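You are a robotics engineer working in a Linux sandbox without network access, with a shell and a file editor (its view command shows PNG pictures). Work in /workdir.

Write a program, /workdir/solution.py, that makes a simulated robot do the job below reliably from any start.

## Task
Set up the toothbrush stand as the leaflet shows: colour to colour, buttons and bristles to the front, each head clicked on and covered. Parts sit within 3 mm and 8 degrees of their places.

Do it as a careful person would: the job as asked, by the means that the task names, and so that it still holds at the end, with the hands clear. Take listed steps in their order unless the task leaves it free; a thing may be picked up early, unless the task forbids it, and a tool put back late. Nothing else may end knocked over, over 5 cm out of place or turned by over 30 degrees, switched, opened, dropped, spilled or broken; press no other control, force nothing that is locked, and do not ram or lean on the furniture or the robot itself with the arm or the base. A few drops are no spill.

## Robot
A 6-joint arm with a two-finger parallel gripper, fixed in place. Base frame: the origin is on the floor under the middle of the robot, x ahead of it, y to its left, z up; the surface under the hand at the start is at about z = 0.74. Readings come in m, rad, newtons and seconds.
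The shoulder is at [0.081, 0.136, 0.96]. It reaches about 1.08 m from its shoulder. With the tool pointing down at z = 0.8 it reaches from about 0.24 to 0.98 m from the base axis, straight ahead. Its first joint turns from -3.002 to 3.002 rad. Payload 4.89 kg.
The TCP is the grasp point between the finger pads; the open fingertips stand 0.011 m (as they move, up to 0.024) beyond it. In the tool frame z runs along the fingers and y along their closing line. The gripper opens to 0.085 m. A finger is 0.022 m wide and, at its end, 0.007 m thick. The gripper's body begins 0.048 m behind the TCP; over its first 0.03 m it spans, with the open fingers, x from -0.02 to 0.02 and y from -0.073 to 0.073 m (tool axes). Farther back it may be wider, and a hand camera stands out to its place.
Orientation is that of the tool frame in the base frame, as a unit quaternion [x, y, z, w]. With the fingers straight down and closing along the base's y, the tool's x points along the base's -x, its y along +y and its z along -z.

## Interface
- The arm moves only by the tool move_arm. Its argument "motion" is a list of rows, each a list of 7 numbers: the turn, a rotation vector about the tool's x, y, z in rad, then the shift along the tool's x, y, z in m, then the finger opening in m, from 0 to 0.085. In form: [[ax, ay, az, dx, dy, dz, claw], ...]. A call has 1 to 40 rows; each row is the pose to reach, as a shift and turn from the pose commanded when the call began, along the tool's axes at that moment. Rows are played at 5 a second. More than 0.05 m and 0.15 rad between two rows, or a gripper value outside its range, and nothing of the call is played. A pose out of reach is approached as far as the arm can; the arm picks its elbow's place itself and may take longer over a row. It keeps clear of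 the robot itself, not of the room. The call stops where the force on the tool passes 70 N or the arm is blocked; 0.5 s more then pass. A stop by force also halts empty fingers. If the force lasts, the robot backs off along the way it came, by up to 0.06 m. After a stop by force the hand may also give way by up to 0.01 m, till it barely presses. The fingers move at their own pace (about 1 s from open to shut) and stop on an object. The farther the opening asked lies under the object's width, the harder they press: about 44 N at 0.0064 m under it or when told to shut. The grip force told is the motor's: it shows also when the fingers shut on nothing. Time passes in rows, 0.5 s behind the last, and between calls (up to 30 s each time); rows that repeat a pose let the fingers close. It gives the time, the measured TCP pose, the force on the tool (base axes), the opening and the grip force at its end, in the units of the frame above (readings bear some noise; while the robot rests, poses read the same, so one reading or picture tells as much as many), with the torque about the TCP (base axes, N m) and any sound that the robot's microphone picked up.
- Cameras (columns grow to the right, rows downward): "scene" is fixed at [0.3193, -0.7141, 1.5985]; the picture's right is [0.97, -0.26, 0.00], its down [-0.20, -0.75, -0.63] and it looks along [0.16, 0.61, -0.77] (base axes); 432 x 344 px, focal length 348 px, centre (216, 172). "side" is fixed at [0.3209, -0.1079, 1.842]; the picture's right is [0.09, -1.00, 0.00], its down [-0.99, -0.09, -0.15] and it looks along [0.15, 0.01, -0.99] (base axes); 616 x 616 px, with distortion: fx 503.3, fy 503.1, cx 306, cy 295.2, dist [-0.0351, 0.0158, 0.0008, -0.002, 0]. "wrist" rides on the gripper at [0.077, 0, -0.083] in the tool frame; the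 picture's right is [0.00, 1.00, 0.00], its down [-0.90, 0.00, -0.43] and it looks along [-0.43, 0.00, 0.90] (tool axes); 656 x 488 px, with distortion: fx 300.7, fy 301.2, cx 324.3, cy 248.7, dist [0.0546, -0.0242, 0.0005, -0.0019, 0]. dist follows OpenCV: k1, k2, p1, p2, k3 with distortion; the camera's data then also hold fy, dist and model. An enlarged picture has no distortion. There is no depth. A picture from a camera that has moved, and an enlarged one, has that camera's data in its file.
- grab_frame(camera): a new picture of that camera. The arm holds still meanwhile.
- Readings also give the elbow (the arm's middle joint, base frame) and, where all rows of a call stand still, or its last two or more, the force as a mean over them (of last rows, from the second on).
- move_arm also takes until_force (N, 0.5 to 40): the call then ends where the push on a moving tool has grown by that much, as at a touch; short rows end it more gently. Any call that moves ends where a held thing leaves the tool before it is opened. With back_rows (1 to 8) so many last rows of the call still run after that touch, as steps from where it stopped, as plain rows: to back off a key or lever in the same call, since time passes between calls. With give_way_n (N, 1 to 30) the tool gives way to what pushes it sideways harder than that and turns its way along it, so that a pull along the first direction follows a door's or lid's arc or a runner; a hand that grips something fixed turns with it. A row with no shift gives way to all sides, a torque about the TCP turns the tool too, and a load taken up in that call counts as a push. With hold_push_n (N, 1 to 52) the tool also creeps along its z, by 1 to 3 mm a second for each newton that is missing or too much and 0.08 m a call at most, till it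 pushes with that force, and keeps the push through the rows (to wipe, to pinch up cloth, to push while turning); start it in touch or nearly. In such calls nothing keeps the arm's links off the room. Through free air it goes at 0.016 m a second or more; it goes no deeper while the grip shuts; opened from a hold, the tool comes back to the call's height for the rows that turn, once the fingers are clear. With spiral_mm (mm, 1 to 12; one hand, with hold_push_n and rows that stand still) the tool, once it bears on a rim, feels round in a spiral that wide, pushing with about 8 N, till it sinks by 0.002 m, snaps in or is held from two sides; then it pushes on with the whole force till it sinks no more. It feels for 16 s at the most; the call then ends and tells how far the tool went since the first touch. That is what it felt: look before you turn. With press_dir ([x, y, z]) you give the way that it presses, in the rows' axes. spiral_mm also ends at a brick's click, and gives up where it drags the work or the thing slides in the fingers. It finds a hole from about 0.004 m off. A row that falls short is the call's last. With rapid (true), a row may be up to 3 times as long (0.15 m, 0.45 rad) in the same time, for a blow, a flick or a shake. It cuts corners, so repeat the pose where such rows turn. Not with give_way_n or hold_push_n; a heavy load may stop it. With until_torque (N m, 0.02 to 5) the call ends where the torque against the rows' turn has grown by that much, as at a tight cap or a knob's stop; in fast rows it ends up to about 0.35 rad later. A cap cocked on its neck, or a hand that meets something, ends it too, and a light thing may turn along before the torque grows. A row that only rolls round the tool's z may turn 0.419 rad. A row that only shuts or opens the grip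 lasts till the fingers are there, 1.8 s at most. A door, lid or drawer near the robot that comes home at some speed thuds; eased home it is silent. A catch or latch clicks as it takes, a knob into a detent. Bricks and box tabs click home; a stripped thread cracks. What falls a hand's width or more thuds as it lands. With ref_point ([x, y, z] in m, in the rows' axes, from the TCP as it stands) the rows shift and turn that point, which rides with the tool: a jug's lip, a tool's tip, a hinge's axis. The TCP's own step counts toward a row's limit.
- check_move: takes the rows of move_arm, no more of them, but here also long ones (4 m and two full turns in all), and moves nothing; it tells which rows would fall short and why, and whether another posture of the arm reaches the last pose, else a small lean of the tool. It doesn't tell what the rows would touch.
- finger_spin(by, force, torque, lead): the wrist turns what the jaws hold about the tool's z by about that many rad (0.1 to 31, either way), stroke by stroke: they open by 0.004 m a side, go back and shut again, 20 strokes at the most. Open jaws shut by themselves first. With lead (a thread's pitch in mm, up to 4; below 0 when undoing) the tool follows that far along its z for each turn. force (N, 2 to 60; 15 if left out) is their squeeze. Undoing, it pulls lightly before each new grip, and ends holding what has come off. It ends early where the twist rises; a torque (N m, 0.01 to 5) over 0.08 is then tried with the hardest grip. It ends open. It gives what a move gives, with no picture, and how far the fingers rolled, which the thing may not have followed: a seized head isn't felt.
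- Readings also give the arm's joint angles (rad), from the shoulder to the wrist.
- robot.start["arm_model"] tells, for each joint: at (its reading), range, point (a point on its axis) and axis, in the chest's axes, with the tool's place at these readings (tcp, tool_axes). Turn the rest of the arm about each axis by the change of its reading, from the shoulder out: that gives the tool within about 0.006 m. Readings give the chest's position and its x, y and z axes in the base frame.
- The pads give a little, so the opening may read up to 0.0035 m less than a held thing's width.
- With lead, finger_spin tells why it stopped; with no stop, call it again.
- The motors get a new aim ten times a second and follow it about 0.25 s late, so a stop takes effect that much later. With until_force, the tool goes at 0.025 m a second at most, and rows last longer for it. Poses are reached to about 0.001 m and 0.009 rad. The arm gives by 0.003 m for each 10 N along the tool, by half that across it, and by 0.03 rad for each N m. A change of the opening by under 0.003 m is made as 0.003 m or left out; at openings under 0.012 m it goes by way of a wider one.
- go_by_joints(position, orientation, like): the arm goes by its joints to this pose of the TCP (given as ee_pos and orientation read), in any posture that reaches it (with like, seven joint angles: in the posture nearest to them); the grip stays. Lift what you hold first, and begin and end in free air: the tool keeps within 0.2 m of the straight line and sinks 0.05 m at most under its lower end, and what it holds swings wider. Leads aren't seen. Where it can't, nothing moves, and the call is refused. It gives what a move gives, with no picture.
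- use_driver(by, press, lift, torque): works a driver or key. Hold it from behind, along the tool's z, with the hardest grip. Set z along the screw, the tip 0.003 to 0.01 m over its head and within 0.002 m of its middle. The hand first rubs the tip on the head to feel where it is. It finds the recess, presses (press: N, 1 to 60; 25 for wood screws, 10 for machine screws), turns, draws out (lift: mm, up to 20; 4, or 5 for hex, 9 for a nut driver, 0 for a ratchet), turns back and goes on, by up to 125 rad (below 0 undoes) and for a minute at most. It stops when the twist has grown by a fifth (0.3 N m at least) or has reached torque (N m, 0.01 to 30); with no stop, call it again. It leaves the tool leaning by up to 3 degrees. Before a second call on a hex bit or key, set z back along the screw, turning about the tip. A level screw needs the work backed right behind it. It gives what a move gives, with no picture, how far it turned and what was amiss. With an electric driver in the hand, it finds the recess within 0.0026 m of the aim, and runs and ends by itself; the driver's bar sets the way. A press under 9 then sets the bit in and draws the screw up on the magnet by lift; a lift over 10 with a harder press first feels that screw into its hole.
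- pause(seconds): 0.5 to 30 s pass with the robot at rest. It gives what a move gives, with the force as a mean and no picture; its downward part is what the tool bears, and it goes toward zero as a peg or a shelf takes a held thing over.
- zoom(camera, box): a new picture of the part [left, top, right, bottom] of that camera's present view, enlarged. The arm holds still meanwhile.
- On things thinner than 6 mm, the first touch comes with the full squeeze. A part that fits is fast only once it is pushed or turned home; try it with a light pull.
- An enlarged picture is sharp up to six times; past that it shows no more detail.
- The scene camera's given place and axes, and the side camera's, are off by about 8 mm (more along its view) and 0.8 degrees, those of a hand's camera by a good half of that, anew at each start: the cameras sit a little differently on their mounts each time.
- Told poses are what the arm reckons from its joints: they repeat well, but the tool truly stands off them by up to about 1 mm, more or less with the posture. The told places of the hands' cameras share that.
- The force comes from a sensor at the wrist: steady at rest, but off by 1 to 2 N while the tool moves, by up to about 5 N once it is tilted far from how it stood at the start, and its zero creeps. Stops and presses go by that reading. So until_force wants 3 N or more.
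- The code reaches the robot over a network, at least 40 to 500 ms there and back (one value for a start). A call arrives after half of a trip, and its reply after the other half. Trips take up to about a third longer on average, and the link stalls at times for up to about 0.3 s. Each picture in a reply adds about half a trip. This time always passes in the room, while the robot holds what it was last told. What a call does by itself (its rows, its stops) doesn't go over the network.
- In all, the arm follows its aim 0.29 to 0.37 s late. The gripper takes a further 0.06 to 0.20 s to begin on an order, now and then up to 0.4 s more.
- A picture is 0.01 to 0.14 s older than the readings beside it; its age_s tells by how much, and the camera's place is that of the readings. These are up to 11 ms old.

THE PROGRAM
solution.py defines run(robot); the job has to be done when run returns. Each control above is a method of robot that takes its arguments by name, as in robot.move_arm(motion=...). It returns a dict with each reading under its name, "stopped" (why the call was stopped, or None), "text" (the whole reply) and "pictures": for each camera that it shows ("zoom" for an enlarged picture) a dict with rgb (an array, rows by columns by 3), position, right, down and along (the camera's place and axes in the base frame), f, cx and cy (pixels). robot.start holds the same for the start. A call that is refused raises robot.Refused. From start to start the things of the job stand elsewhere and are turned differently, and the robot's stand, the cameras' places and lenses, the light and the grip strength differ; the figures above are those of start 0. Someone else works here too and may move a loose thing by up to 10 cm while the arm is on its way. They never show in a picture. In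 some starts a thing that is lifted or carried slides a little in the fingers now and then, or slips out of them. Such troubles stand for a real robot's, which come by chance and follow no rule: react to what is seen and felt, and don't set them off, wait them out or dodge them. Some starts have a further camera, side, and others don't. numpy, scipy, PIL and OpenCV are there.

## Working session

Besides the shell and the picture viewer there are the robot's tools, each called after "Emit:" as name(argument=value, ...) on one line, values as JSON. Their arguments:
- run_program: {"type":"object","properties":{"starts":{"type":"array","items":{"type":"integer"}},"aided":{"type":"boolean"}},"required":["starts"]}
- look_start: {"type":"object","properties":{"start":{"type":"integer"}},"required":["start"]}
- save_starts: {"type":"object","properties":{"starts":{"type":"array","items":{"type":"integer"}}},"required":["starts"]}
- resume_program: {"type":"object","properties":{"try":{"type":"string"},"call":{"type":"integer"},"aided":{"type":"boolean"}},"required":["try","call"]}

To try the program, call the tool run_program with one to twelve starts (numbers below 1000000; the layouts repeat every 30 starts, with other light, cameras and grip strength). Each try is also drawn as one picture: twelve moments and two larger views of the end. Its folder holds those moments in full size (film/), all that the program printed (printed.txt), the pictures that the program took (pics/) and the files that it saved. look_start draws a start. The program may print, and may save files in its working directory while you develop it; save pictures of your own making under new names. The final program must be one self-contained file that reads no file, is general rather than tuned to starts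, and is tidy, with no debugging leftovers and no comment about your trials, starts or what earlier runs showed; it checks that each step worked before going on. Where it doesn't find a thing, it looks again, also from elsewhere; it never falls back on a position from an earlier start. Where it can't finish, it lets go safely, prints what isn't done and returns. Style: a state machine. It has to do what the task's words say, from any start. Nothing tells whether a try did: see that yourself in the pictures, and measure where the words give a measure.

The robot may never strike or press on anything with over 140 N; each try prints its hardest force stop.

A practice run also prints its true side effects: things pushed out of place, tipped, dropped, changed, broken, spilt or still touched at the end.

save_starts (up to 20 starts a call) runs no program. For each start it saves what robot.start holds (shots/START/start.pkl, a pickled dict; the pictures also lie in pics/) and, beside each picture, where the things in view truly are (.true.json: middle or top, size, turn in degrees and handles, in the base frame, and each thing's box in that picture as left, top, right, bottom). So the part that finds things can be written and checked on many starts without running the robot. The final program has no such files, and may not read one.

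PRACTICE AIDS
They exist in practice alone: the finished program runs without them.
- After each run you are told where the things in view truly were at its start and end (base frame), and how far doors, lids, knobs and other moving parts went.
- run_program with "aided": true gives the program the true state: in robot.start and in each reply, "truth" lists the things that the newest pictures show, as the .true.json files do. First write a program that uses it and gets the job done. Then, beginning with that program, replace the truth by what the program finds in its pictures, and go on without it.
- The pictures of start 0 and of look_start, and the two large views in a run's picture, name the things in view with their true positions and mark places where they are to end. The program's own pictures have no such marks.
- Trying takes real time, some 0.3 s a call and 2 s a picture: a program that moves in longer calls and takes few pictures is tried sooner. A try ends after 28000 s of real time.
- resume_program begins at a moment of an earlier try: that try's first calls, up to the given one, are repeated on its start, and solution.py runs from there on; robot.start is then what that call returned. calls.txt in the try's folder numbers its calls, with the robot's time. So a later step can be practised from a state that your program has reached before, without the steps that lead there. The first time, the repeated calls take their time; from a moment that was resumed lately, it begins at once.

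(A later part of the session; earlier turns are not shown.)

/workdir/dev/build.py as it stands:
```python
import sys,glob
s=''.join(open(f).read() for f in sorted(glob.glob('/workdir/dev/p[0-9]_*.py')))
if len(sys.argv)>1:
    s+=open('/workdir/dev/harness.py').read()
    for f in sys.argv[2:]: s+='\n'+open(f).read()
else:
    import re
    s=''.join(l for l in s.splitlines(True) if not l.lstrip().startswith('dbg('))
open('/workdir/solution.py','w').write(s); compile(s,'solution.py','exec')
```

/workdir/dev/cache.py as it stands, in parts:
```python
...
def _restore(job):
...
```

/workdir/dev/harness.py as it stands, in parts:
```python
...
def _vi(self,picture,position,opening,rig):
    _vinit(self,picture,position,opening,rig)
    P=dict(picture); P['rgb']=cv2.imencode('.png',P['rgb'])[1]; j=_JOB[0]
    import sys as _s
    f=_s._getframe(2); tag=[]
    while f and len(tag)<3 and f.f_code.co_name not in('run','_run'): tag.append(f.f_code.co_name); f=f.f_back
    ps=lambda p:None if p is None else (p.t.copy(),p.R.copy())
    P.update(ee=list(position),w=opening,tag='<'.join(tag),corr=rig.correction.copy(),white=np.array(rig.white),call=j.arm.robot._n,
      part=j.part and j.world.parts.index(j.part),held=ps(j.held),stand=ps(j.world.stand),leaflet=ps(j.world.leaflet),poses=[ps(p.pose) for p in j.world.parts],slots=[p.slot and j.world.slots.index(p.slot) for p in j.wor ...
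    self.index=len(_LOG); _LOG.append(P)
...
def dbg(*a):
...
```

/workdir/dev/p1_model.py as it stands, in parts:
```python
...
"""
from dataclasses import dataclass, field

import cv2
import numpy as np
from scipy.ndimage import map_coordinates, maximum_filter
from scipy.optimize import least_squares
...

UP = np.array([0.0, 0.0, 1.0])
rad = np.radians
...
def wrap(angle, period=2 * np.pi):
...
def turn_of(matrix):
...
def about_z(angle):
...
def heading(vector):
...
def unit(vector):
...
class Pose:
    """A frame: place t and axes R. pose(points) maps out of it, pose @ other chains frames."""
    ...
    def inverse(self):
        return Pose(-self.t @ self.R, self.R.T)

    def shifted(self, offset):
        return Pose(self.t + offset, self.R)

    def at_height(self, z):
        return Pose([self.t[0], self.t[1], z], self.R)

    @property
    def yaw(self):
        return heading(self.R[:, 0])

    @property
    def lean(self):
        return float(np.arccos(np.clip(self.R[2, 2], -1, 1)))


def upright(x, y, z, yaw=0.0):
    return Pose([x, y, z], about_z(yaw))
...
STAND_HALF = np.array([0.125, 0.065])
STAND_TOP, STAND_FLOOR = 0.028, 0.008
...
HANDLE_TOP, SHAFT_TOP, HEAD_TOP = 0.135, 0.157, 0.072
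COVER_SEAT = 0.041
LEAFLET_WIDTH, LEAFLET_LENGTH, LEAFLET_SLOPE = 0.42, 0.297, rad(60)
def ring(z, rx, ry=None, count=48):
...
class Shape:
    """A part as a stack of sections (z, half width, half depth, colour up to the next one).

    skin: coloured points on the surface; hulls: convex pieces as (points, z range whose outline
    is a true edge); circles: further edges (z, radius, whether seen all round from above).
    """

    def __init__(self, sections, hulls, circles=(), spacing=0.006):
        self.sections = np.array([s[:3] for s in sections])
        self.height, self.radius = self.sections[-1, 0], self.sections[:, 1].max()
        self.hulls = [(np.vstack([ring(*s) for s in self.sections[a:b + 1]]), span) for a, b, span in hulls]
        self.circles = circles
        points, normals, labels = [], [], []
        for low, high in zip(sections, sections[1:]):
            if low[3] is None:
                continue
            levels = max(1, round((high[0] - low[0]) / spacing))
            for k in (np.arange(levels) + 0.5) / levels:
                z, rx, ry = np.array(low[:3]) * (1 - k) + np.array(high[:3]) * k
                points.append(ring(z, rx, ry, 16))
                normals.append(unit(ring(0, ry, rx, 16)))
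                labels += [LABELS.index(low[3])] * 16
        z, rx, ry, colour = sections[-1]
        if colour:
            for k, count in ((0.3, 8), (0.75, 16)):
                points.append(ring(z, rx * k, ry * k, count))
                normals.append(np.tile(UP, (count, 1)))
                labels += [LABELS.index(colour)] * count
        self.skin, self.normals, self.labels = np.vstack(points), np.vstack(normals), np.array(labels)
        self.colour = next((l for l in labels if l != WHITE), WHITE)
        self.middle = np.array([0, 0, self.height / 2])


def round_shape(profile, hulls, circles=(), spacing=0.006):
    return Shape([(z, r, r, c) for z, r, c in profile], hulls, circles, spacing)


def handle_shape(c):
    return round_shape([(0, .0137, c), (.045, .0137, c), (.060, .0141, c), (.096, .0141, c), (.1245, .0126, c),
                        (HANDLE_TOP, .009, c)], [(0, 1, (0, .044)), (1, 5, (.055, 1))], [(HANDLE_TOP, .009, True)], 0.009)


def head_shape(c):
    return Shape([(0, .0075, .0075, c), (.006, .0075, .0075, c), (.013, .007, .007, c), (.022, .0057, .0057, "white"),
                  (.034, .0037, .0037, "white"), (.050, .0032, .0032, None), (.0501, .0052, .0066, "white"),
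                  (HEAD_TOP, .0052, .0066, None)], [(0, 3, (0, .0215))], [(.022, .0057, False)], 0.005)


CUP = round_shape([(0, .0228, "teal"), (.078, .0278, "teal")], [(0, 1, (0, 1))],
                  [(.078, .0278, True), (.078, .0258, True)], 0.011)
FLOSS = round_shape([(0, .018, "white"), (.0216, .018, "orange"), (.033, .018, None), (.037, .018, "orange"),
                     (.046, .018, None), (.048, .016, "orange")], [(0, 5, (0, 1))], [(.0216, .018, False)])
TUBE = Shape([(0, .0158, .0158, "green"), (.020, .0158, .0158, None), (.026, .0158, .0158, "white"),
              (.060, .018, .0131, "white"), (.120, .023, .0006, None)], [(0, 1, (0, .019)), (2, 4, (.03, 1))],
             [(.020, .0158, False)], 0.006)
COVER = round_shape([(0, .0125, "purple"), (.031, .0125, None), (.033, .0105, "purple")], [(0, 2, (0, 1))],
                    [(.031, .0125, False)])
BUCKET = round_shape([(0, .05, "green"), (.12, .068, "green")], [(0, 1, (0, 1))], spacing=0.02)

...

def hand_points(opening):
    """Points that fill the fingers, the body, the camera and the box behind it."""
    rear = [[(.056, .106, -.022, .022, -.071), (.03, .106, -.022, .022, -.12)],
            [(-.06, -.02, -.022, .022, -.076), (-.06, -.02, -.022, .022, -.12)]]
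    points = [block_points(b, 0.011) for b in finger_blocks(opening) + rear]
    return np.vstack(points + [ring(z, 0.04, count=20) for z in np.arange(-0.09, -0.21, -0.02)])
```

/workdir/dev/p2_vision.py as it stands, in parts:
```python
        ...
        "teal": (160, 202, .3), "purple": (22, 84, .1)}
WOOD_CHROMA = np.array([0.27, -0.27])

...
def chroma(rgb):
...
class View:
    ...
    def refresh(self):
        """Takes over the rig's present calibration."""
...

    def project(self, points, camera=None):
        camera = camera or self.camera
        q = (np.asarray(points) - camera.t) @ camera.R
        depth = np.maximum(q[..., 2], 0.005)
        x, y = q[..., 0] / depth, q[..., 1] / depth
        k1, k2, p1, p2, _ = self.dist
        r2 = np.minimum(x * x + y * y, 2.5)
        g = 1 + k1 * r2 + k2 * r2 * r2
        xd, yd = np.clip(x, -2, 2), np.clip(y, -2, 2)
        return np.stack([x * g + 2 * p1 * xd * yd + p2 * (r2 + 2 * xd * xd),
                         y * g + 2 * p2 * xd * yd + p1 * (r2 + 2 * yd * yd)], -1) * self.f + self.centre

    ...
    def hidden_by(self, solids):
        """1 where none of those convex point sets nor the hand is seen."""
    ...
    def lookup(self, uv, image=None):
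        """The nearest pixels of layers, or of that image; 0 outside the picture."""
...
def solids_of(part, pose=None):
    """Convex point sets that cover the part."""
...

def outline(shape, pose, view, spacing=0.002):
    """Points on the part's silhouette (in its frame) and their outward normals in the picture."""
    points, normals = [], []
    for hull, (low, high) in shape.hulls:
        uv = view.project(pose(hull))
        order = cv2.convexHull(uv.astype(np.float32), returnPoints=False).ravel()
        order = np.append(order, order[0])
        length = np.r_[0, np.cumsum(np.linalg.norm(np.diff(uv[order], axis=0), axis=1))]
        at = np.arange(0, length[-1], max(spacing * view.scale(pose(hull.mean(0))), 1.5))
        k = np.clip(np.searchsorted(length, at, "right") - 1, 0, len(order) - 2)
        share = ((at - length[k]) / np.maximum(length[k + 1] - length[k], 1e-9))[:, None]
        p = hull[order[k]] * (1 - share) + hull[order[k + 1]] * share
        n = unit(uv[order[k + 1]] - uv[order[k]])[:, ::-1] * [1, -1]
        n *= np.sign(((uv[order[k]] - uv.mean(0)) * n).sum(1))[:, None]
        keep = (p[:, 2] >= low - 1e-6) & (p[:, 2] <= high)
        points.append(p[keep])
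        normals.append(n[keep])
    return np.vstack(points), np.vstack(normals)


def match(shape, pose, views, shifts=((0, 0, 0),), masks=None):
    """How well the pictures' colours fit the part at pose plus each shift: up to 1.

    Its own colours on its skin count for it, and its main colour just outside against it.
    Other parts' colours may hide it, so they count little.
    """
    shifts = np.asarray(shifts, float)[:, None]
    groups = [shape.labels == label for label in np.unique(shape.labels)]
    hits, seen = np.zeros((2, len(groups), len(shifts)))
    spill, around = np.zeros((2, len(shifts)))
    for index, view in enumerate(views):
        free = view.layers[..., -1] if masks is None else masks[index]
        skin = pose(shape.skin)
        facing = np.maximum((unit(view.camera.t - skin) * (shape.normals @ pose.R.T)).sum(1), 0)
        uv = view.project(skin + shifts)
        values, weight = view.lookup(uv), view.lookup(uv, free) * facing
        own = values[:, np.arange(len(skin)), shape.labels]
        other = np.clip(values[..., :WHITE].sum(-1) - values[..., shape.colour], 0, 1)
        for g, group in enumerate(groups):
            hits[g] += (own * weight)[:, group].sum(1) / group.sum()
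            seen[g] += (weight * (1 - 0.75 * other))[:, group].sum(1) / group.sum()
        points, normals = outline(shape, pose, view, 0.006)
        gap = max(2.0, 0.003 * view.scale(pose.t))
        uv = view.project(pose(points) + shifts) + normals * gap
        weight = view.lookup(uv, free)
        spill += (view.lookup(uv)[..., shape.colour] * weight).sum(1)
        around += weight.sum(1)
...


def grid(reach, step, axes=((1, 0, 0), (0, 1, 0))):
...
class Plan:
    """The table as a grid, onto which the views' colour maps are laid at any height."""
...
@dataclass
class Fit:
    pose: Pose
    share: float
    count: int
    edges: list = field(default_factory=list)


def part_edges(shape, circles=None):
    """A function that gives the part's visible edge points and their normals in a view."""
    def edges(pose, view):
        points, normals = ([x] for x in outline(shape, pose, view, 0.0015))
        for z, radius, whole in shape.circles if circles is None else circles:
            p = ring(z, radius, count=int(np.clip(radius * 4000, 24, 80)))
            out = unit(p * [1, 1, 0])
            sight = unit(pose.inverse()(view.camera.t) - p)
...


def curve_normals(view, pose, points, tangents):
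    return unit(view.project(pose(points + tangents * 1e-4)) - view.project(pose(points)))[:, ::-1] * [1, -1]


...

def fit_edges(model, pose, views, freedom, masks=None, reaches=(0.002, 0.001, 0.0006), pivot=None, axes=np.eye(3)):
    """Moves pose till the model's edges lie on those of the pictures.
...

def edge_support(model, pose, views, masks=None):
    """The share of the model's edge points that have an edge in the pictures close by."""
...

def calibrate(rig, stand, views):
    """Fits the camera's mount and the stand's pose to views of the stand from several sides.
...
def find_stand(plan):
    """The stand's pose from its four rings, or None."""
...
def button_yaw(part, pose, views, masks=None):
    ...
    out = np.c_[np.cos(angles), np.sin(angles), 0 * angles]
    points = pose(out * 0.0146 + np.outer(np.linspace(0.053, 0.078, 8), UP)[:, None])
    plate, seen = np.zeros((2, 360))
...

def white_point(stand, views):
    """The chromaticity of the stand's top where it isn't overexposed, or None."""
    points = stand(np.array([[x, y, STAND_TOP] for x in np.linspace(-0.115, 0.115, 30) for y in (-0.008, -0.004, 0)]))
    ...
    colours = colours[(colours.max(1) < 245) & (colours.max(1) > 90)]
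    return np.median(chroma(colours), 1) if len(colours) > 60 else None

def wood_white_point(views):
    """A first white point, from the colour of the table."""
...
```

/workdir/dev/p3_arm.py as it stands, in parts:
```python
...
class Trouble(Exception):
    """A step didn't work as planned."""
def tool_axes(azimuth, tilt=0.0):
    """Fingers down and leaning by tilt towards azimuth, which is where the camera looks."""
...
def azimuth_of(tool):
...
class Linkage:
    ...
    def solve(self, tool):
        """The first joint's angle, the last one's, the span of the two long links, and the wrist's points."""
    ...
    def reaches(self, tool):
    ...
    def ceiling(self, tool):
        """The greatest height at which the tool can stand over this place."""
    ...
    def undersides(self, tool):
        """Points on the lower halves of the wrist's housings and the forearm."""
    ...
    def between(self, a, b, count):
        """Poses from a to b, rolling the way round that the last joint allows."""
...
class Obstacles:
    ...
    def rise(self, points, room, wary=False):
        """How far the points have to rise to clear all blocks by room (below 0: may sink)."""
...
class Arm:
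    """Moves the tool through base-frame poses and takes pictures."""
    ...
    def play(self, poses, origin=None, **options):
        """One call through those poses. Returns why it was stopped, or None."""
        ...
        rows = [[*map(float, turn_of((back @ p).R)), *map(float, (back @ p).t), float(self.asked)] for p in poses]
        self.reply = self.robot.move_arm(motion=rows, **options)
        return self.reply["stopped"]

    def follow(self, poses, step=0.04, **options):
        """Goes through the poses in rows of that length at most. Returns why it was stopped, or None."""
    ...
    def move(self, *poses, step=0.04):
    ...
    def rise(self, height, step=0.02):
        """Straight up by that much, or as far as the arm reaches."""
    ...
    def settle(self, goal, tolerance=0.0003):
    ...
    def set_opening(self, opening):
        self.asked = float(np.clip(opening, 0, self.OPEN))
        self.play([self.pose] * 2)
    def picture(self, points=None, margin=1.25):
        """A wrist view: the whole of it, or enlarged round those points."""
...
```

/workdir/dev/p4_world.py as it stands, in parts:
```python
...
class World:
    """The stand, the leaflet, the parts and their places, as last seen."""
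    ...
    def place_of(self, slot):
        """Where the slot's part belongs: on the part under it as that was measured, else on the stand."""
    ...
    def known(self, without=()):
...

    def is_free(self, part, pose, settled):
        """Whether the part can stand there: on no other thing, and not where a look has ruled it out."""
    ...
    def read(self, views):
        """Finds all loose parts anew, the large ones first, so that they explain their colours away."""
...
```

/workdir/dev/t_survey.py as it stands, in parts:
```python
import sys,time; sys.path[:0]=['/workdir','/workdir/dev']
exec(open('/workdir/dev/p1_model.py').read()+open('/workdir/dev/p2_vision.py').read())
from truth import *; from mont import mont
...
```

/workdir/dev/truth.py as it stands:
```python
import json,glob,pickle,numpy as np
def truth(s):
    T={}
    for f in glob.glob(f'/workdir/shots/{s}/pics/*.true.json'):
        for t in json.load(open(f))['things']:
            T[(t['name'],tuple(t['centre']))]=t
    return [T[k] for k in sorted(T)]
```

View /tmp/m.png

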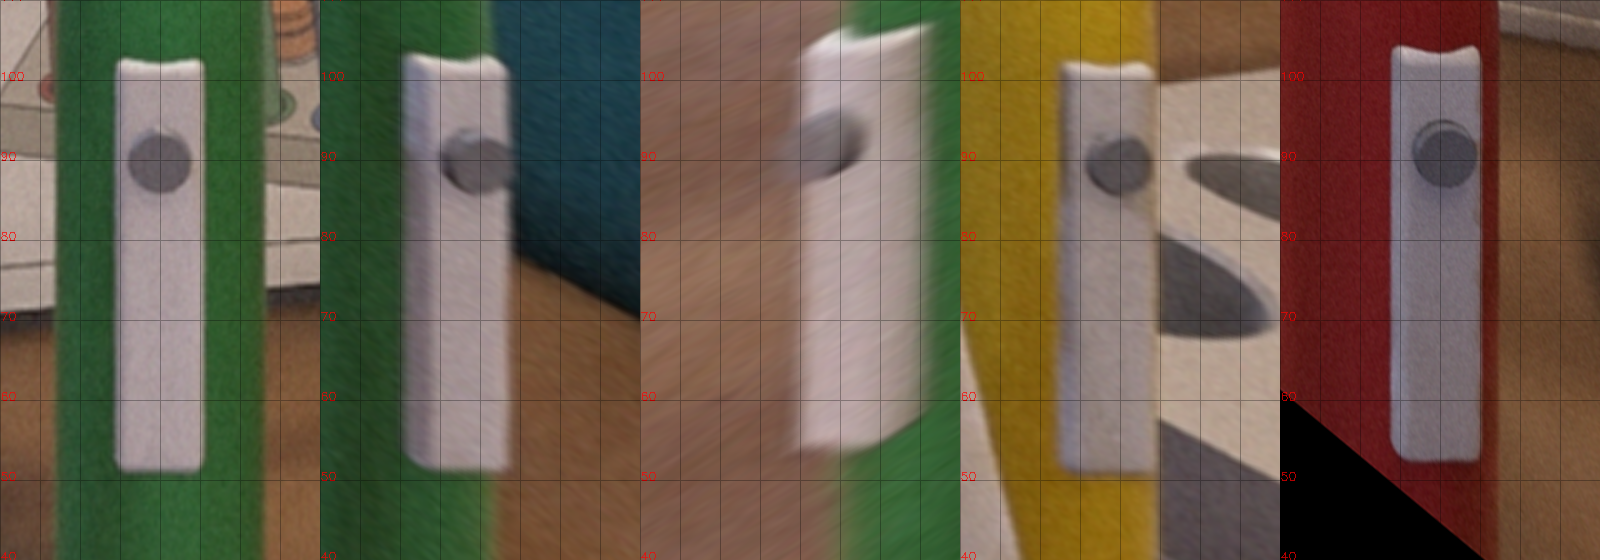

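```bash
cd /workdir && python3 - <<'EOF'
s=open('dev/p1_model.py').read()
s=s.replace("from dataclasses import dataclass, field\n","from dataclasses import dataclass, field\nfrom enum import Enum, auto\nfrom functools import cached_property, lru_cache\nfrom itertools import product\n")
s=s.replace('''    is a true edge); circles: further edges (z, radius, whether seen all round from above).
    """

    def __init__(self, sections, hulls, circles=(), spacing=0.006):''','''    is a true edge); circles: further edges (z, radius, whether seen all round from above);
    details: small hulls that only give edges, with the side they show from, if they sit on one.
    """

    def __init__(self, sections, hulls, circles=(), spacing=0.006, details=()):''')
s=s.replace("        self.circles = circles\n","        self.circles, self.details = circles, details\n")
s=s.replace('''def round_shape(profile, hulls, circles=(), spacing=0.006):
    return Shape([(z, r, r, c) for z, r, c in profile], hulls, circles, spacing)
''','''def round_shape(profile, *rest):
    return Shape([(z, r, r, c) for z, r, c in profile], *rest)


def box(x, y, z):
    return np.array(list(product(x, y, z)), float)
''')
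a=s.index("def handle_shape(c):"); b=s.index("CUP =")
s=s[:a]+'''def handle_shape(c):
    shaft = np.vstack([ring(HANDLE_TOP, .0024), ring(SHAFT_TOP - .0007, .0024)])
    plate = box((-.0055, .0055), (-.015, -.0129), (.051, .102))
    return round_shape([(0, .0137, c), (.045, .0137, c), (.060, .0141, c), (.096, .0141, c), (.1245, .0126, c),
                        (HANDLE_TOP, .009, c)], [(0, 1, (0, .044)), (1, 5, (.061, 1))], [(HANDLE_TOP, .009, True)], 0.009,
                       [(shaft, (.138, 1), None), (plate, (.053, .1), FRONT)])


def head_shape(c):
    neck = np.vstack([ring(.022, .0057), ring(.034, .0037)])
    plate = box((-.0052, .0052), (.0018, .0062), (.049, HEAD_TOP - .0004))
    return Shape([(0, .0075, .0075, c), (.006, .0075, .0075, c), (.013, .007, .007, c), (.022, .0057, .0057, "white"),
                  (.034, .0037, .0037, "white"), (.050, .0032, .0032, None), (.0501, .0052, .0066, "white"),
                  (HEAD_TOP, .0052, .0066, None)], [(0, 3, (0, .0215))], [(.022, .0057, False)], 0.005,
                 [(neck, (.023, .033), None), (plate, (.054, 1), FRONT)])


'''+s[b:]
s=s.replace("UP = np.array([0.0, 0.0, 1.0])","UP, FRONT = np.array([0.0, 0.0, 1.0]), np.array([0.0, -1.0, 0.0])")
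s=s.replace("COVER_SEAT = 0.041","COVER_SEAT = 0.0415")
s=s.replace('''    @property
    def yaw(self):''','''    def spun(self, angle):
        """Turned about its own z."""
        return Pose(self.t, self.R @ about_z(angle))

    @property
    def yaw(self):''')
s=s.replace('''    @property
    def name(self):
        side =''','''    @property
    def depth(self):
        """How far the part sinks from where it first can touch."""
        return {"head": SHAFT_TOP - HANDLE_TOP, "cover": HEAD_TOP - COVER_SEAT}.get(self.kind, STAND_TOP - STAND_FLOOR)

    @property
    def name(self):
        side =''')
s=s.replace("def hand_points(opening):","@lru_cache\ndef hand_points(opening):")
open('dev/p1_model.py','w').write(s)

s=open('dev/p2_vision.py').read()
s=s.replace('''def outline(shape, pose, view, spacing=0.002):
    """Points on the part's silhouette (in its frame) and their outward normals in the picture."""
    points, normals = [], []
    for hull, (low, high) in shape.hulls:''','''def outline(hulls, pose, view, spacing):
    """Points on the hulls' silhouettes (in the part's frame) and their outward normals in the picture."""
    points, normals = [], []
    for hull, (low, high) in hulls:''')
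s=s.replace("outline(shape, pose, view, 0.006)","outline(shape.hulls, pose, view, 0.006)")
a=s.index("def part_edges("); b=s.index("def curve_normals")
s=s[:a]+'''def faces(pose, side, view):
    """How squarely that side of the part is turned to the camera, seen along its axis: -1 to 1."""
    return float(unit(pose.inverse()(view.camera.t) * [1, 1, 0]) @ side)


def part_edges(shape, yaw_known=False, span=(0, 1)):
    """A function that gives the part's visible edge points between those heights, and their normals in a view."""
    def edges(pose, view):
        hulls = shape.hulls + [(hull, z) for hull, z, side in shape.details
                               if side is None or yaw_known and faces(pose, side, view) > 0.6]
        points, normals = ([x] for x in outline(hulls, pose, view, min(0.0015, shape.radius / 8)))
        for z, radius, whole in shape.circles:
            p = ring(z, radius, count=int(np.clip(radius * 4000, 32, 80)))
            out = unit(p * [1, 1, 0])
            sight = unit(pose.inverse()(view.camera.t) - p)
            keep = ((out * sight).sum(1) > 0.1 * np.hypot(*sight.T[:2])) | (whole & (sight[:, 2] > 0.1))
            points.append(p[keep])
            normals.append(curve_normals(view, pose, p[keep], np.cross(UP, out[keep])))
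        points, normals = np.vstack(points), np.vstack(normals)
        keep = (points[:, 2] >= span[0] - 1e-6) & (points[:, 2] <= span[1])
        return points[keep], normals[keep]
    return edges


'''+s[b:]
a=s.index("def edge_support("); b=s.index("def calibrate")
s=s[:a]+'''def edge_support(model, pose, view, shifts, mask):
    """The share of the model's edge points that lie on an edge of the picture, at pose plus each shift."""
    points, normals = model(pose, view)
    uv = view.project(pose(points) + shifts[:, None])
    slopes, weight = view.lookup(uv, view.slopes), view.lookup(uv, mask)
    across = slopes[..., :3] * normals[:, :1] + slopes[..., 3:] * normals[:, 1:]
    along = slopes[..., :3] * normals[:, 1:] - slopes[..., 3:] * normals[:, :1]
    strength = np.maximum(np.linalg.norm(across, axis=-1) - np.linalg.norm(along, axis=-1), 0)
    return (strength / (strength + 2.5) * weight).sum(1) / (weight.sum(1) + 0.15 * len(points) + 1)


def best_pose(model, shape, poses, view, shifts, mask):
    """The one among those poses, plus one of the shifts, whose edges and colours fit best."""
    results = []
    for pose in poses:
        scores = edge_support(model, pose, view, shifts, mask)
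        top = np.argsort(-scores)[:12]
        scores = scores[top] + 0.25 * match(shape, pose, [view], shifts[top], [mask])
        results.append((scores.max(), pose.shifted(shifts[top[scores.argmax()]])))
    return max(results, key=lambda r: r[0])[1]


'''+s[b:]
s=s.replace('''    def project(self, points, camera=None):''','''    @cached_property
    def slopes(self):
        """The change of the three colours to the right, then downward, with dark parts brought up."""
        smooth = cv2.GaussianBlur(self.image, (0, 0), 1.6)
        level = np.sqrt(smooth.mean(2, keepdims=True) / 120 + 0.1)
        return (np.dstack(np.gradient(smooth, axis=(1, 0))) / level).astype(np.float32)

    def project(self, points, camera=None):''')
s=s.replace('''def white_point(stand, views):''','''def tuft_yaw(part, pose, views, masks):
    """The head's yaw from the coloured tuft amid its bristles: (yaw, how clearly it shows)."""
    angles = rad(np.arange(360.0))
    out = np.c_[np.cos(angles), np.sin(angles), 0 * angles]
    points = pose(out * 0.0066 + np.outer(np.linspace(0.056, 0.066, 11), UP)[:, None])
    score = np.zeros(360)
    for view, free in zip(views, masks):
        uv = view.project(points)
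        seen = (view.lookup(uv)[..., part.shape.colour] * view.lookup(uv, free)).mean(0)
        score = np.maximum(score, seen * (out @ unit(pose.inverse()(view.camera.t) * [1, 1, 0]) > 0.5))
    score = uniform_filter1d(score, 13, mode="wrap")
    weight = np.maximum(score - score.max() / 2, 0) * (abs(wrap(angles - angles[score.argmax()])) < 0.5)
    return pose.yaw + heading(weight @ out) + np.pi / 2, float(score.max())


def white_point(stand, views):''')
s=s.replace("return np.median(chroma(colours), 1) if len(colours) > 60 else None","return np.median(chroma(colours), 1) - STAND_CHROMA if len(colours) > 60 else None")
s=s.replace("WOOD_CHROMA = np.array([0.27, -0.27])","WOOD_CHROMA, STAND_CHROMA = np.array([0.27, -0.27]), np.array([0.05, -0.03])")
s=s.replace('"""The chromaticity of the stand\'s top where it isn\'t overexposed, or None."""','"""The white point, from the stand\'s top where it isn\'t overexposed, or None."""')
s=s.replace("np.linspace(0.053, 0.078, 8)","np.linspace(0.056, 0.080, 8)")
open('dev/p2_vision.py','w').write(s)
s=open('dev/p1_model.py').read().replace("map_coordinates, maximum_filter","map_coordinates, maximum_filter, uniform_filter1d"); open('dev/p1_model.py','w').write(s)

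s=open('dev/p3_arm.py').read()
s=s.replace('''    @property
    def clicked(self):
        return "click" in self.reply["text"]
''','''    @property
    def push(self):
        """The upward force on the tool."""
        return self.reply["force"][2]

    @property
    def clicked(self):
        heard = self.reply["text"].partition("heard:")[2]
        return "snap" in heard or "click" in heard
''')
s=s.replace('''        self.reply = self.robot.move_arm(motion=rows, **options)
''','''        self.reply = self.robot.move_arm(motion=rows, **options)
        dbg('   play', len(rows), options or '', np.round(self.reply["ee_pos"], 4), 'F', self.reply["force"], 'w', self.opening, 'g', self.reply["gripper_force"], (self.reply["stopped"] or '')[:70], self.reply["text"].partition("heard:")[2][:40])
''')
s=s.replace("self.asked = float(np.clip(opening, 0, self.OPEN))","self.asked = float(np.clip(opening, 0, self.OPEN))")
open('dev/p3_arm.py','w').write(s)

s=open('dev/p4_world.py').read()
s=s.replace('''    def is_free(self''','''    def missing(self, view, near):
        """The loose parts round that point which the view should show and doesn't."""
        gone = []
        for part in self.known():
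            if part.slot is None and np.linalg.norm((part.pose.t - near)[:2]) < 0.25:
                mask = self.mask(view, part.pose.t, [part])
                if view.lookup(view.project(part.pose(part.shape.skin)), mask).mean() > 0.7:
                    score = match(part.shape, part.pose, [view], grid(0.006, 0.003), [mask]).max()
                    dbg('   there?', part.name, score)
                    if score < 0.12:
                        gone.append(part)
        return gone

    def is_free(self''')
s+='''
    def locate(self, part, view, reach, without=()):
        """Fits a standing part, loose or in its place, to a close view."""
        shape, pose = part.shape, part.pose
        over = [p for p in self.parts if p.slot and p.slot.base and part.slot in (p.slot.base, p.slot.base.base)]
        mask = self.mask(view, pose.t, [part]) * view.hidden_by([s for p in over for s in solids_of(p)] + list(without))
        sunk = part.slot is not None and part.slot.base is None
        model = part_edges(shape, part.yaw_known, (part.slot.depth + 0.001 if sunk else 0, 1))
        if part.kind == "tube" and not part.yaw_known:
            pose = best_pose(model, shape, [pose.spun(a) for a in rad(np.arange(0, 180, 6))], view, grid(reach, 0.001), mask)
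            reach = 0.002
        pose = best_pose(model, shape, [pose], view, grid(reach, 0.0007), mask)
        turn = 0.1 if part.kind == "tube" or part.kind == "handle" and part.yaw_known else 0
        fit = fit_edges(model, pose, [view], [.002, .002, 0, 0, 0, turn], [mask])
        fit.colour, fit.mask = float(match(shape, fit.pose, [view], masks=[mask])[0]), mask
        dbg('   locate', part.name, 'moved', (fit.pose.t - part.pose.t)[:2] * 1000, 'at', fit.pose.t[:2], 'yaw %.1f' % np.degrees(fit.pose.yaw), 'share', fit.share, fit.count, 'colour', fit.colour)
        return fit
'''
open('dev/p4_world.py','w').write(s)
s=open('dev/p2_vision.py').read()
s=s.replace('''class Fit:
    pose: Pose
    share: float
    count: int
    edges: list = field(default_factory=list)
''','''class Fit:
    """A fitted pose, with the share and count of the model's edge points that were found there."""
    pose: Pose
    share: float
    count: int
    edges: list = field(default_factory=list)
    colour: float = 1.0
    mask: np.ndarray = None

    @property
    def good(self):
        return self.share > 0.5 and self.count > 20 and self.colour > 0.05
''').replace("reaches=(0.002, 0.001, 0.0006), pivot","reaches=(0.001, 0.0006), pivot")
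open('dev/p2_vision.py','w').write(s)
EOF
cat > dev/p5_plan.py <<'EOF'


# ------------------------------------------------------------------ planning

@dataclass
class Grip:
    """A way to hold a part: the TCP's height over its foot, its width there, how far under that the
    jaws are told to shut, their play on each side when open, and the tool's turns about the part."""
    height: float
    width: float
    squeeze: float
    play: float
    turns: tuple = tuple(range(0, 360, 15))
    cost: float = 0.0

    @property
    def opening(self):
        return self.width + 2 * self.play


# A handle is held low only where the pads keep off its button; a head and the tube by their flat sides.
GRIPS = {"cup": [Grip(.068, .0552, .004, .008)],
         "floss": [Grip(.049, .0356, .004, .006)],
         "tube": [Grip(.100, .0163, .0035, .007, (0, 180))],
         "handle": [Grip(.114, .028, .006, .005, (55, 70, 90, 110, 125, 235, 250, 270, 290, 305)),
                    Grip(.1265, .0274, .006, .005, cost=0.003)],
         "head": [Grip(.068, .0108, .0108, .005, (90, 270))],
         "cover": [Grip(.029, .0252, .004, .006)]}


@dataclass
class Grasp:
    """A grip and the part's pose in the tool's frame."""
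    grip: Grip
    held: Pose
    score: float = 0.0

    def tool(self, pose):
        return pose @ self.held.inverse()


class Planner:
    """Finds grasps, viewpoints and ways that keep the hand and the arm off everything."""
    AMPLE, LEAST = 0.012, 0.0015

    def __init__(self, arm, world):
        self.arm, self.links, self.world = arm, arm.links, world

    def body(self, tool, opening, load=()):
        return np.vstack([tool(hand_points(opening)), self.links.undersides(tool)] + [tool(s[::4]) for s in load])

    def floor(self, tool, opening, obstacles, load=(), room=0.025, wary=True):
        """The least height at which the tool is clear above all that is under it."""
        return tool.t[2] + obstacles.rise(self.body(tool, opening, load), room, wary)

    def route(self, start, goal, opening, obstacles, load=()):
        """Up over everything on the way, across, and down to goal; None if the arm doesn't reach so high."""
        path = self.links.between(start, goal, int(np.linalg.norm(goal.t - start.t) / 0.03) + 2)
        height = max([self.floor(p, opening, obstacles, load) for p in path] + [start.t[2], goal.t[2]])
        path = [p.at_height(min(height, self.links.ceiling(p))) for p in path]
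        for p in path:
            if not np.isfinite(p.t[2]) or p.t[2] < height and p.t[2] < self.floor(p, opening, obstacles, load, 0.006, False):
                return None
        return path + [goal]

    def room(self, tool, opening, obstacles):
        """How well the hand fits there: its clearance, less something where it can hardly rise."""
        if not self.links.reaches(tool):
            return -1.0
        headroom = self.links.ceiling(tool) - tool.t[2]
        roll = abs(self.links.solve(tool)[1])
        clearance = obstacles.clearance(self.body(tool, opening), self.AMPLE)
        if clearance < self.LEAST or headroom < 0.06:
            return -1.0
        return clearance - 0.05 * max(0.16 - headroom, 0) - 0.01 * max(roll - 2.7, 0) - 1e-4 * roll

    def sight(self, tool, points, obstacles):
        """How far the camera's lines of sight to those points keep off other things."""
        eye = (tool @ self.arm.rig.mount()).t
        return obstacles.clearance(np.vstack([np.linspace(p, eye, 24)[1:-4] for p in points]), self.AMPLE)

    def hover(self, grasp, pose):
        """The tool over the part, clear of it and of all round it."""
        tool = grasp.tool(pose)
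        height = max(self.floor(tool, grasp.grip.opening, self.world.obstacles()), tool.t[2] + 0.05)
        return tool.at_height(min(height, self.links.ceiling(tool)))

    def placing(self, part, grasp, place, obstacles):
        """The best of the part's like poses at that place: (room, pose)."""
        best = (-1.0, None)
        for spin in np.arange(0, 6.28, part.period or rad(15)):
            tool = grasp.tool(place.spun(spin))
            room = self.room(tool, grasp.grip.opening, obstacles)
            if room > best[0] and not part.period:
                room += 0.2 * (self.sight(tool.shifted(0.05 * UP), [place([0, 0, 0.03])], obstacles) - self.AMPLE)
            best = max(best, (room, place.spun(spin)), key=lambda b: b[0])
        return best

    def grasp(self, part, slot):
        """The grasp with the most room where the part stands and where it goes, or None."""
        obstacles, place = self.world.obstacles([part]), self.world.place_of(slot)
        marks = part.pose(np.outer([0.3, 1], part.shape.height * UP))
        best = None
        for tilt in (0, 15, 30, 45):
            options = []
            for grip in GRIPS[part.kind]:
                for turn, lean in product(grip.turns, {tilt, -tilt}):
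                    hand = Pose(grip.height * UP, tool_axes(rad(turn), rad(lean)))
                    cost = grip.cost + 1.5e-4 * tilt + 0.001 * (part.period > np.pi and turn > 180)
                    cost += 0.3 * (self.AMPLE - self.sight((part.pose @ hand).shifted(0.08 * UP), marks, obstacles))
                    room = self.room(part.pose @ hand, grip.opening, obstacles)
                    if room > -1:
                        options.append((room, cost, Grasp(grip, hand.inverse())))
            for room, cost, grasp in sorted(options, key=lambda o: o[1] - o[0]):
                if best and room - cost <= best.score + 0.001:
                    break
                there, pose = self.placing(part, grasp, place, obstacles)
                grasp.score = min(room, there) - cost
                if there > -1 and (best is None or grasp.score > best.score) and self.route(
                        grasp.tool(part.pose), grasp.tool(pose), grasp.grip.width, obstacles, solids_of(part, grasp.held)):
                    best = grasp
            if best and best.score > 0.008 - 1.5e-4 * (tilt + 15):
                break
        return best

    def viewpoint(self, target, azimuth, tilt, distance, obstacles):
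        """The tool with its camera aimed at target, from that far or as much farther as is safe; or None."""
        axes, mount = tool_axes(azimuth, tilt), self.arm.rig.mount()
        sight = axes @ mount.R[:, 2]
        tool = Pose(target - distance * sight - axes @ mount.t, axes)
        for _ in range(6):
            short = self.floor(tool, self.arm.asked, obstacles) - tool.t[2]
            if short < 0.001:
                return tool if self.links.reaches(tool) and self.links.ceiling(tool) > tool.t[2] + 0.02 else None
            tool = tool.shifted(sight / sight[2] * short)
        return None

    def vantage(self, part, azimuth):
        """A viewpoint near that azimuth from which nothing hides the part, or None."""
        everything, others = self.world.obstacles(), self.world.obstacles([part])
        marks = part.pose(np.outer([0.3, 0.6, 1], part.shape.height * UP))
        options = []
        for turn, tilt in product((0, 20, -20, 40, -40), (12, 0, -10)):
            tool = self.viewpoint(marks[1], azimuth + rad(turn), rad(tilt), 0.2, everything)
            if tool is not None:
                options.append((self.sight(tool, marks, others) - 1e-4 * (abs(turn) - tilt), tool))
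        return max(options, key=lambda o: o[0])[1] if options else None
EOF
git -C /workdir status >/dev/null 2>&1 || (cd /workdir && git init -q . && printf 'runs\nshots\npics\nstart0\n__pycache__\n' > .gitignore); mv dev/p5_job.py dev/old_job.py
cat > dev/p6_job.py <<'EOF'


# ------------------------------------------------------------------ the job

class State(Enum):
    SURVEY = auto()      # look over the table and find everything
    CALIBRATE = auto()   # measure the stand and the camera's mount
    CHOOSE = auto()      # the next place of the leaflet and a part for it
    INSPECT = auto()     # find which way the part is turned
    APPROACH = auto()    # go over it and see that all is still where it was
    GRASP = auto()
    CARRY = auto()
    AIM = auto()         # measure the part in the fingers and the place under it
    INSERT = auto()
    CLICK = auto()       # push a head home
    RELEASE = auto()
    VERIFY = auto()      # see that the part sits as it should
    RECOVER = auto()
    FINISH = auto()
    DONE = auto()


# Survey stops: distance and bearing of the TCP, the tool's turn from the bearing and its tilt (degrees).
SURVEYS = (((.46, -10, 0, 0), (.46, -48, 0, 0), (.70, -42, 0, -5), (.72, -24, 0, -5), (.72, -4, 0, -5), (.70, 20, 0, -5),
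            (.46, 32, 0, 0)),)
MOST_TRIES = 5


class Job:
    """The state machine. Each state is the method of its name, which returns the next state."""

    def __init__(self, robot):
        self.arm, self.world = Arm(robot), World()
        self.planner = Planner(self.arm, self.world)
        self.slot = self.part = self.plan = self.place = self.views = None
        self.holding = self.calibrated = self.fresh = False
        self.surveys = self.misses = 0

    def run(self):
        state = State.SURVEY
        while state is not State.DONE:
            dbg('==', state.name, self.slot and self.slot.name, 't', self.arm.reply["clock"])
            try:
                state = getattr(self, state.name.lower())()
            except Trouble as trouble:
                print(f"{state.name.lower()}: {trouble}")
                dbg('!! TROUBLE', state.name, trouble)
                state = State.DONE if state in (State.RECOVER, State.FINISH) else State.RECOVER

    # ---- moving and looking

    @property
    def carried(self):
        """The pose of the part in the fingers."""
        return self.arm.pose @ self.plan.held

    def travel(self, goal):
        load = solids_of(self.part, self.plan.held) if self.holding else ()
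        obstacles = self.world.obstacles([self.part] if self.holding else [])
        path = self.planner.route(self.arm.pose, goal, self.arm.asked, obstacles, load)
        if path is None:
            raise Trouble("there is no clear way")
        self.arm.move(*path)

    def sweep(self, stops):
        views = []
        for distance, bearing, turn, tilt in stops:
            place = about_z(rad(bearing)) @ [distance, 0, self.world.table + 0.34]
            self.travel(Pose(place, tool_axes(rad(bearing + turn), rad(tilt))))
            views.append(self.arm.picture())
        return views

    def look_at(self, part, reach):
        """An enlarged view of a standing part, and its fit."""
        corners = part.pose(box(*[(-part.shape.radius - reach, part.shape.radius + reach)] * 2, (0, part.shape.height)))
        view = self.arm.picture(corners, 1.1)
        return view, self.world.locate(part, view, reach)

    def read_front(self, part, view, fit):
        """Takes over the fit; returns whether the view shows which way the part is turned."""
        part.pose = fit.pose
        if part.kind == "tube":
            return True
        yaw, clear = (button_yaw if part.kind == "handle" else tuft_yaw)(part, part.pose, [view], [fit.mask])
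        turned = part.pose.spun(yaw - part.pose.yaw)
        dbg('   front', np.degrees(wrap(yaw)), clear, faces(turned, FRONT, view))
        if clear > 0.3:
            part.pose = turned
        if clear < 0.3 or faces(turned, FRONT, view) < 0.62:
            return False
        part.yaw_known = True
        part.pose = self.world.locate(part, view, 0.001).pose
        return True

    # ---- states

    def survey(self):
        arm, world = self.arm, self.world
        if self.surveys > 12:
            return State.FINISH
        arm.asked = arm.OPEN
        self.views = self.sweep(SURVEYS[self.surveys % len(SURVEYS)])
        self.surveys += 1
        if not self.calibrated:
            arm.rig.white = wood_white_point(self.views)
            for view in self.views:
                view.refresh()
            world.stand = find_stand(Plan(self.views, world.table))
            if world.stand is None:
                return State.SURVEY
        world.read(self.views)
        self.fresh = True
        return State.CHOOSE if self.calibrated else State.CALIBRATE

    def calibrate(self):
        arm, world = self.arm, self.world
        corners = world.stand(box(*zip(-STAND_HALF, STAND_HALF), [STAND_TOP]))
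        close = []
        for turn, tilt in ((0, 20), (0, -22), (70, 0), (140, -10), (-70, 0), (-140, -10), (-30, 10), (30, -10)):
            tool = self.planner.viewpoint(corners.mean(0), heading(world.stand.t) + rad(turn), rad(tilt), 0.31, world.obstacles())
            if tool is not None:
                self.travel(tool)
                close.append(arm.picture(corners, 1.15))
                if abs(turn) > 60:
                    self.views.append(arm.picture())
        result = calibrate(arm.rig, world.stand, close)
        dbg('calibrated', len(close), result and (result[0].t, np.degrees(result[0].yaw), result[1]), arm.rig.correction)
        if result is None or result[1] > 0.0005:
            arm.rig.correction = np.zeros(6)
            return State.SURVEY
        world.stand, self.calibrated = result[0], True
        white = white_point(world.stand, close)
        arm.rig.white = arm.rig.white if white is None else white
        for view in self.views:
            view.refresh()
        world.read(self.views)
        return State.CHOOSE

    def choose(self):
        world = self.world
        self.slot = next((s for s in world.slots if not s.done and s.tries < MOST_TRIES and (not s.base or s.base.done)), None)
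        if self.slot is None:
            return State.FINISH
        self.slot.tries += 1
        fitting = [p for p in world.known() if p.slot is None and p.kind == self.slot.kind and p.colour in ("", self.slot.colour)]
        if not fitting:
            return State.SURVEY
        self.part = min(fitting, key=lambda p: np.linalg.norm(p.pose.t - world.stand.t))
        return State.INSPECT if self.part.period and not self.part.yaw_known else State.APPROACH

    def inspect(self):
        part = self.part
        azimuth = heading(part.pose.t)
        for step in (0, 120, 120, 60, 120, 120):
            azimuth += rad(step)
            tool = self.planner.vantage(part, azimuth)
            if tool is None:
                continue
            self.travel(tool)
            view, fit = self.look_at(part, 0.008)
            if not fit.good:
                raise Trouble(f"the {part.name} isn't where it was")
            before = fit.pose.yaw
            if self.read_front(part, view, fit):
                part.yaw_known = True
                return State.APPROACH
            if part.pose.yaw != before:
                azimuth = part.pose.yaw + np.pi / 2 - rad(120)
        raise Trouble(f"the front of the {part.name} can't be seen")

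    def approach(self):
        arm, world, part = self.arm, self.world, self.part
        self.plan = self.planner.grasp(part, self.slot)
        if self.plan is None:
            raise Trouble(f"there is no room to take the {part.name}")
        dbg('   plan', self.plan.grip.height, 'score', self.plan.score, 'az', np.degrees(wrap(azimuth_of(self.plan.tool(part.pose)))), 'tilt', 180 - np.degrees(self.plan.held.lean))
        arm.asked = self.plan.grip.opening
        self.travel(self.planner.hover(self.plan, part.pose))
        gone = world.missing(arm.picture(), part.pose.t)
        if gone and not self.fresh:
            raise Trouble(f"the {gone[0].name} isn't where it was")
        _, fit = self.look_at(part, 0.008)
        if not fit.good:
            raise Trouble(f"the {part.name} isn't where it was")
        shift, part.pose = np.linalg.norm(fit.pose.t - part.pose.t), fit.pose
        if part.period and shift > 0.003:
            part.yaw_known = False
            return State.INSPECT
        return State.GRASP

    def grasp(self):
        arm, part, grip = self.arm, self.part, self.plan.grip
        self.fresh = False
        tool = self.plan.tool(part.pose)
        over = tool.shifted((part.shape.height + 0.022 * (part.kind == "handle") - grip.height + 0.03) * UP)
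        arm.move(tool.at_height(arm.pose.t[2]), over, step=0.025)
        if arm.follow([tool], 0.005, until_force=5):
            raise Trouble(f"the fingers met something on the way to the {part.name}")
        arm.settle(tool, 0.0005)
        arm.set_opening(grip.width - grip.squeeze)
        if abs(arm.opening - grip.width) > 0.0025 or arm.reply["gripper_force"] < 2:
            raise Trouble(f"the fingers didn't shut on the {part.name}")
        held = arm.pose.inverse() @ part.pose
        self.plan.held = held.shifted([0, -held(grip.height * UP)[1], 0])
        self.holding = True
        return State.CARRY

    def carry(self):
        self.arm.rise(0.015, 0.008)
        _, self.place = self.planner.placing(self.part, self.plan, self.world.place_of(self.slot), self.world.obstacles([self.part]))
        if self.place is None:
            raise Trouble(f"there is no room to put the {self.part.name} in")
        self.travel(self.plan.tool(self.place).shifted((self.slot.depth + 0.022) * UP))
        self.misses = 0
        return State.AIM

    def aim(self):
        arm, world, part, slot = self.arm, self.world, self.part, self.slot
        if arm.opening < self.plan.grip.width - 0.0028:
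            raise Trouble(f"the {part.name} has slipped out")
        solids = solids_of(part, self.carried)
        around = self.place(ring(slot.depth, 0.06) if slot.base is None else box((-.02, .02), (-.02, .02), (-.07, 0)))
        view = arm.picture(np.vstack(solids + [around]), 1.1)
        fit = self.fit_held(view)
        if not fit.good:
            raise Trouble(f"the {part.name} doesn't show in the fingers")
        self.plan.held = arm.pose.inverse() @ fit.pose
        solids = solids_of(part, self.carried)
        if slot.base is None:
            mask = world.mask(view, None, [part]) * view.hidden_by(solids)
            fit = fit_edges(stand_edges, world.stand, [view], [.002, .002, 0, 0, 0, .003], [mask], (.002, .001, .0006), self.place.t)
            dbg('   stand', (fit.pose(slot.offset) - world.stand(slot.offset)) * 1000, fit.share, fit.count)
            target = fit.pose(slot.offset)
        else:
            fit = world.locate(slot.base.part, view, 0.002, solids)
            target = fit.pose([0, 0, slot.offset[2] - slot.base.offset[2]])
        if not fit.good:
            raise Trouble(f"the place for the {part.name} isn't where it was")
        self.place = Pose(target, self.place.R)
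        return State.INSERT

    def fit_held(self, view):
        part, tool, pose = self.part, self.arm.pose, self.carried
        model, mask = part_edges(part.shape, part.kind == "handle"), view.layers[..., -1]
        axes = np.c_[np.cross(tool.R[:, 1], pose.R[:, 2]), tool.R[:, 1], pose.R[:, 2]]
        fit = fit_edges(model, pose, [view], [.0006, .0004, .0015, .006, .012, 0], [mask], (.002, .001, .0006), tool.t, axes)
        dbg('   held', part.name, 'foot', (fit.pose.t - pose.t) @ axes * 1000, 'turn', np.degrees(turn_of(fit.pose.R @ pose.R.T) @ axes), 'share', fit.share, fit.count)
        return fit

    def insert(self):
        arm, slot = self.arm, self.slot
        goal = self.plan.tool(self.place)
        arm.settle(goal.shifted((slot.depth + 0.004) * UP), 0.0004)
        for force in (4, 9):
            touched = arm.follow([goal.shifted(-0.004 * UP)], 0.0025, until_force=force)
            left = self.carried.t[2] - self.place.t[2]
            dbg('   left', left * 1000, touched)
            if left > slot.depth - 0.003:
                break
            if slot.kind == "head":
                return State.CLICK
            if left < 0.0025:
                return State.RELEASE
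        self.misses += 1
        arm.move(goal.shifted((slot.depth + 0.022) * UP), step=0.01)
        if self.misses > 3:
            raise Trouble(f"the {self.part.name} doesn't go in")
        return State.AIM

    def click(self):
        arm = self.arm
        goal, rest = self.plan.tool(self.place), arm.push
        while arm.push - rest < 52 and self.carried.t[2] > self.place.t[2] - 0.012:
            arm.play([goal.at_height(arm.pose.t[2] - 0.003)] * 2)
            if arm.clicked:
                dbg('   clicked', (self.carried.t[2] - self.place.t[2]) * 1000)
                break
        for _ in range(6):
            if arm.push - rest < 4:
                break
            arm.play([arm.pose.shifted(min(0.0002 * (arm.push - rest), 0.005) * UP)] * 2)
        return State.RELEASE

    def release(self):
        arm, part = self.arm, self.part
        arm.set_opening(self.plan.grip.opening)
        self.holding = False
        part.pose, part.slot, self.slot.part = self.place, self.slot, part
        arm.rise(part.shape.height - self.plan.grip.height + 0.06)
        return State.VERIFY

    def verify(self):
        part, slot = self.part, self.slot
        view, fit = self.look_at(part, 0.003)
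        if fit.good and part.period:
            self.read_front(part, view, fit)
        elif fit.good:
            part.pose = fit.pose
        dbg('   VERIFY', slot.name, fit.good, (part.pose.t - self.world.place_of(slot).t) * 1000, np.degrees(wrap(part.pose.yaw - self.world.stand.yaw, part.period or 1e-9)))
        slot.done = True
        return State.CHOOSE

    def recover(self):
        arm = self.arm
        if self.holding and arm.opening > self.plan.grip.width - 0.0028:
            return State.DONE
        self.holding = False
        if self.plan is not None:
            arm.set_opening(self.plan.grip.opening)
        arm.rise(0.08)
        return State.SURVEY

    def finish(self):
        self.travel(Pose([0.45, 0, self.world.table + 0.36], tool_axes(0)))
        left = [s.name for s in self.world.slots if not s.done]
        print("Not done: " + ", ".join(left) if left else "The stand is set up.")
        return State.DONE


def run(robot):
    Job(robot).run()
EOF
sed -i 's/held=ps(j.held)/held=ps(j.plan.held) if j.holding else None/' dev/harness.py
python3 dev/build.py debug; cd dev; python3 - <<'EOF'
from lib import *
import types
st,L=load('012_start14'); R=types.SimpleNamespace(start=st); job=Job(R); exec(open('cache.py').read()); _restore(job); w=job.world
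Y={'red handle':-76,'green handle':-103,'blue handle':-86,'yellow handle':-102,'tube':126}
for p in w.parts:
    if p.period: p.pose=upright(*p.pose.t,rad(Y.get(p.name,-85))); p.yaw_known=True
for s in w.slots:
    p=[p for p in w.parts if p.slot is None and p.kind==s.kind and p.colour in ('',s.colour)][0]
    t=time.time(); g=job.planner.grasp(p,s); t1=time.time(); v=job.planner.vantage(p,heading(p.pose.t))
    print(s.name,g.grip.height,'%.4f'%g.score,round(np.degrees(wrap(azimuth_of(g.tool(p.pose))))),round(180-np.degrees(g.held.lean)),job.planner.hover(g,p.pose).t,v and v.t,'%.1f %.1f'%(t1-t,time.time()-t1))
    p.pose=w.place_of(s); p.slot=s; s.part=p
EOF
```

```text
bash: git: command not found
Traceback (most recent call last):
  File "<stdin>", line 1, in <module>
  File "/workdir/dev/lib.py", line 2, in <module>
    exec(compile(''.join(open(f).read() for f in sorted(glob.glob('/workdir/dev/p[0-9]_*.py'))),'all','exec'))
    ~~~~^^^^^^^^^^^^^^^^^^^^^^^^^^^^^^^^^^^^^^^^^^^^^^^^^^^^^^^^^^^^^^^^^^^^^^^^^^^^^^^^^^^^^^^^^^^^^^^^^^^^^^
  File "all", line 179, in <module>
TypeError: round_shape() got an unexpected keyword argument 'spacing'
```

```bash
cd /workdir && sed -i 's/\[(0, 1, (0, 1))\], spacing=0.02)/[(0, 1, (0, 1))], (), 0.02)/' dev/p1_model.py && python3 dev/build.py debug; cd dev; cat > t_plan.py <<'EOF'
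from lib import *
import types
st,L=load('012_start14'); R=types.SimpleNamespace(start=st); job=Job(R); exec(open('cache.py').read()); _restore(job); w=job.world
Y={'red handle':-76,'green handle':-103,'blue handle':-86,'yellow handle':-102,'tube':126}
for p in w.parts:
    if p.period: p.pose=upright(*p.pose.t,rad(Y.get(p.name,-85))); p.yaw_known=True
for s in w.slots:
    p=[p for p in w.parts if p.slot is None and p.kind==s.kind and p.colour in ('',s.colour)][0]
    t=time.time(); g=job.planner.grasp(p,s); t1=time.time(); v=job.planner.vantage(p,heading(p.pose.t))
    print(s.name,g.grip.height,'%.4f'%g.score,round(np.degrees(wrap(azimuth_of(g.tool(p.pose))))),round(180-np.degrees(g.held.lean)),job.planner.hover(g,p.pose).t,v and v.t,'%.1f %.1f'%(t1-t,time.time()-t1))
    p.pose=w.place_of(s); p.slot=s; s.part=p
EOF
python3 t_plan.py
```

```text
left cup 0.068 0.0120 -30 0 [0.777 0.055 0.937] [0.743 0.053 0.932] 0.2 0.1
right cup 0.068 0.0120 -30 0 [ 0.592 -0.094  0.937] [ 0.52  -0.082  0.934] 0.2 0.1
right floss 0.049 0.0078 -60 0 [ 0.66  -0.364  0.868] [ 0.636 -0.351  0.858] 2.0 0.1
left tube 0.1 0.0119 -54 0 [0.671 0.112 0.945] [0.618 0.103 0.934] 0.0 0.1
red handle 0.114 0.0120 -6 0 [ 0.552 -0.017  0.944] [ 0.505 -0.015  0.934] 0.1 0.1
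yellow handle 0.1265 0.0089 33 0 [0.701 0.045 0.944] [0.649 0.042 0.941] 0.2 0.1
green handle 0.1265 0.0089 32 0 [0.756 0.219 0.944] [0.711 0.206 0.934] 0.3 0.1
blue handle 0.1265 0.0090 -41 0 [0.603 0.006 0.944] [0.556 0.006 0.934] 0.2 0.1
red head 0.068 0.0101 5 0 [ 0.791 -0.435  0.87 ] [ 0.769 -0.423  0.878] 0.1 0.1
yellow head 0.068 0.0101 5 0 [ 0.784 -0.348  0.87 ] [ 0.761 -0.338  0.878] 0.0 0.1
green head 0.068 0.0118 5 0 [ 0.794 -0.478  0.87 ] [ 0.773 -0.466  0.878] 0.1 0.1
blue head 0.068 0.0119 5 0 [ 0.789 -0.392  0.87 ] [ 0.767 -0.381  0.878] 0.0 0.1
red cover 0.029 0.0064 -45 0 [ 0.697 -0.498  0.82 ] [ 0.677 -0.483  0.844] 0.2 0.1
yellow cover 0.029 0.0064 -45 0 [ 0.545 -0.278  0.82 ] [ 0.523 -0.266  0.844] 0.2 0.0
green cover 0.029 0.0064 -45 0 [ 0.645 -0.434  0.82 ] [ 0.624 -0.42   0.844] 0.2 0.0
blue cover 0.029 0.0064 -45 0 [ 0.596 -0.362  0.82 ] [ 0.575 -0.349  0.844] 0.2 0.1
```

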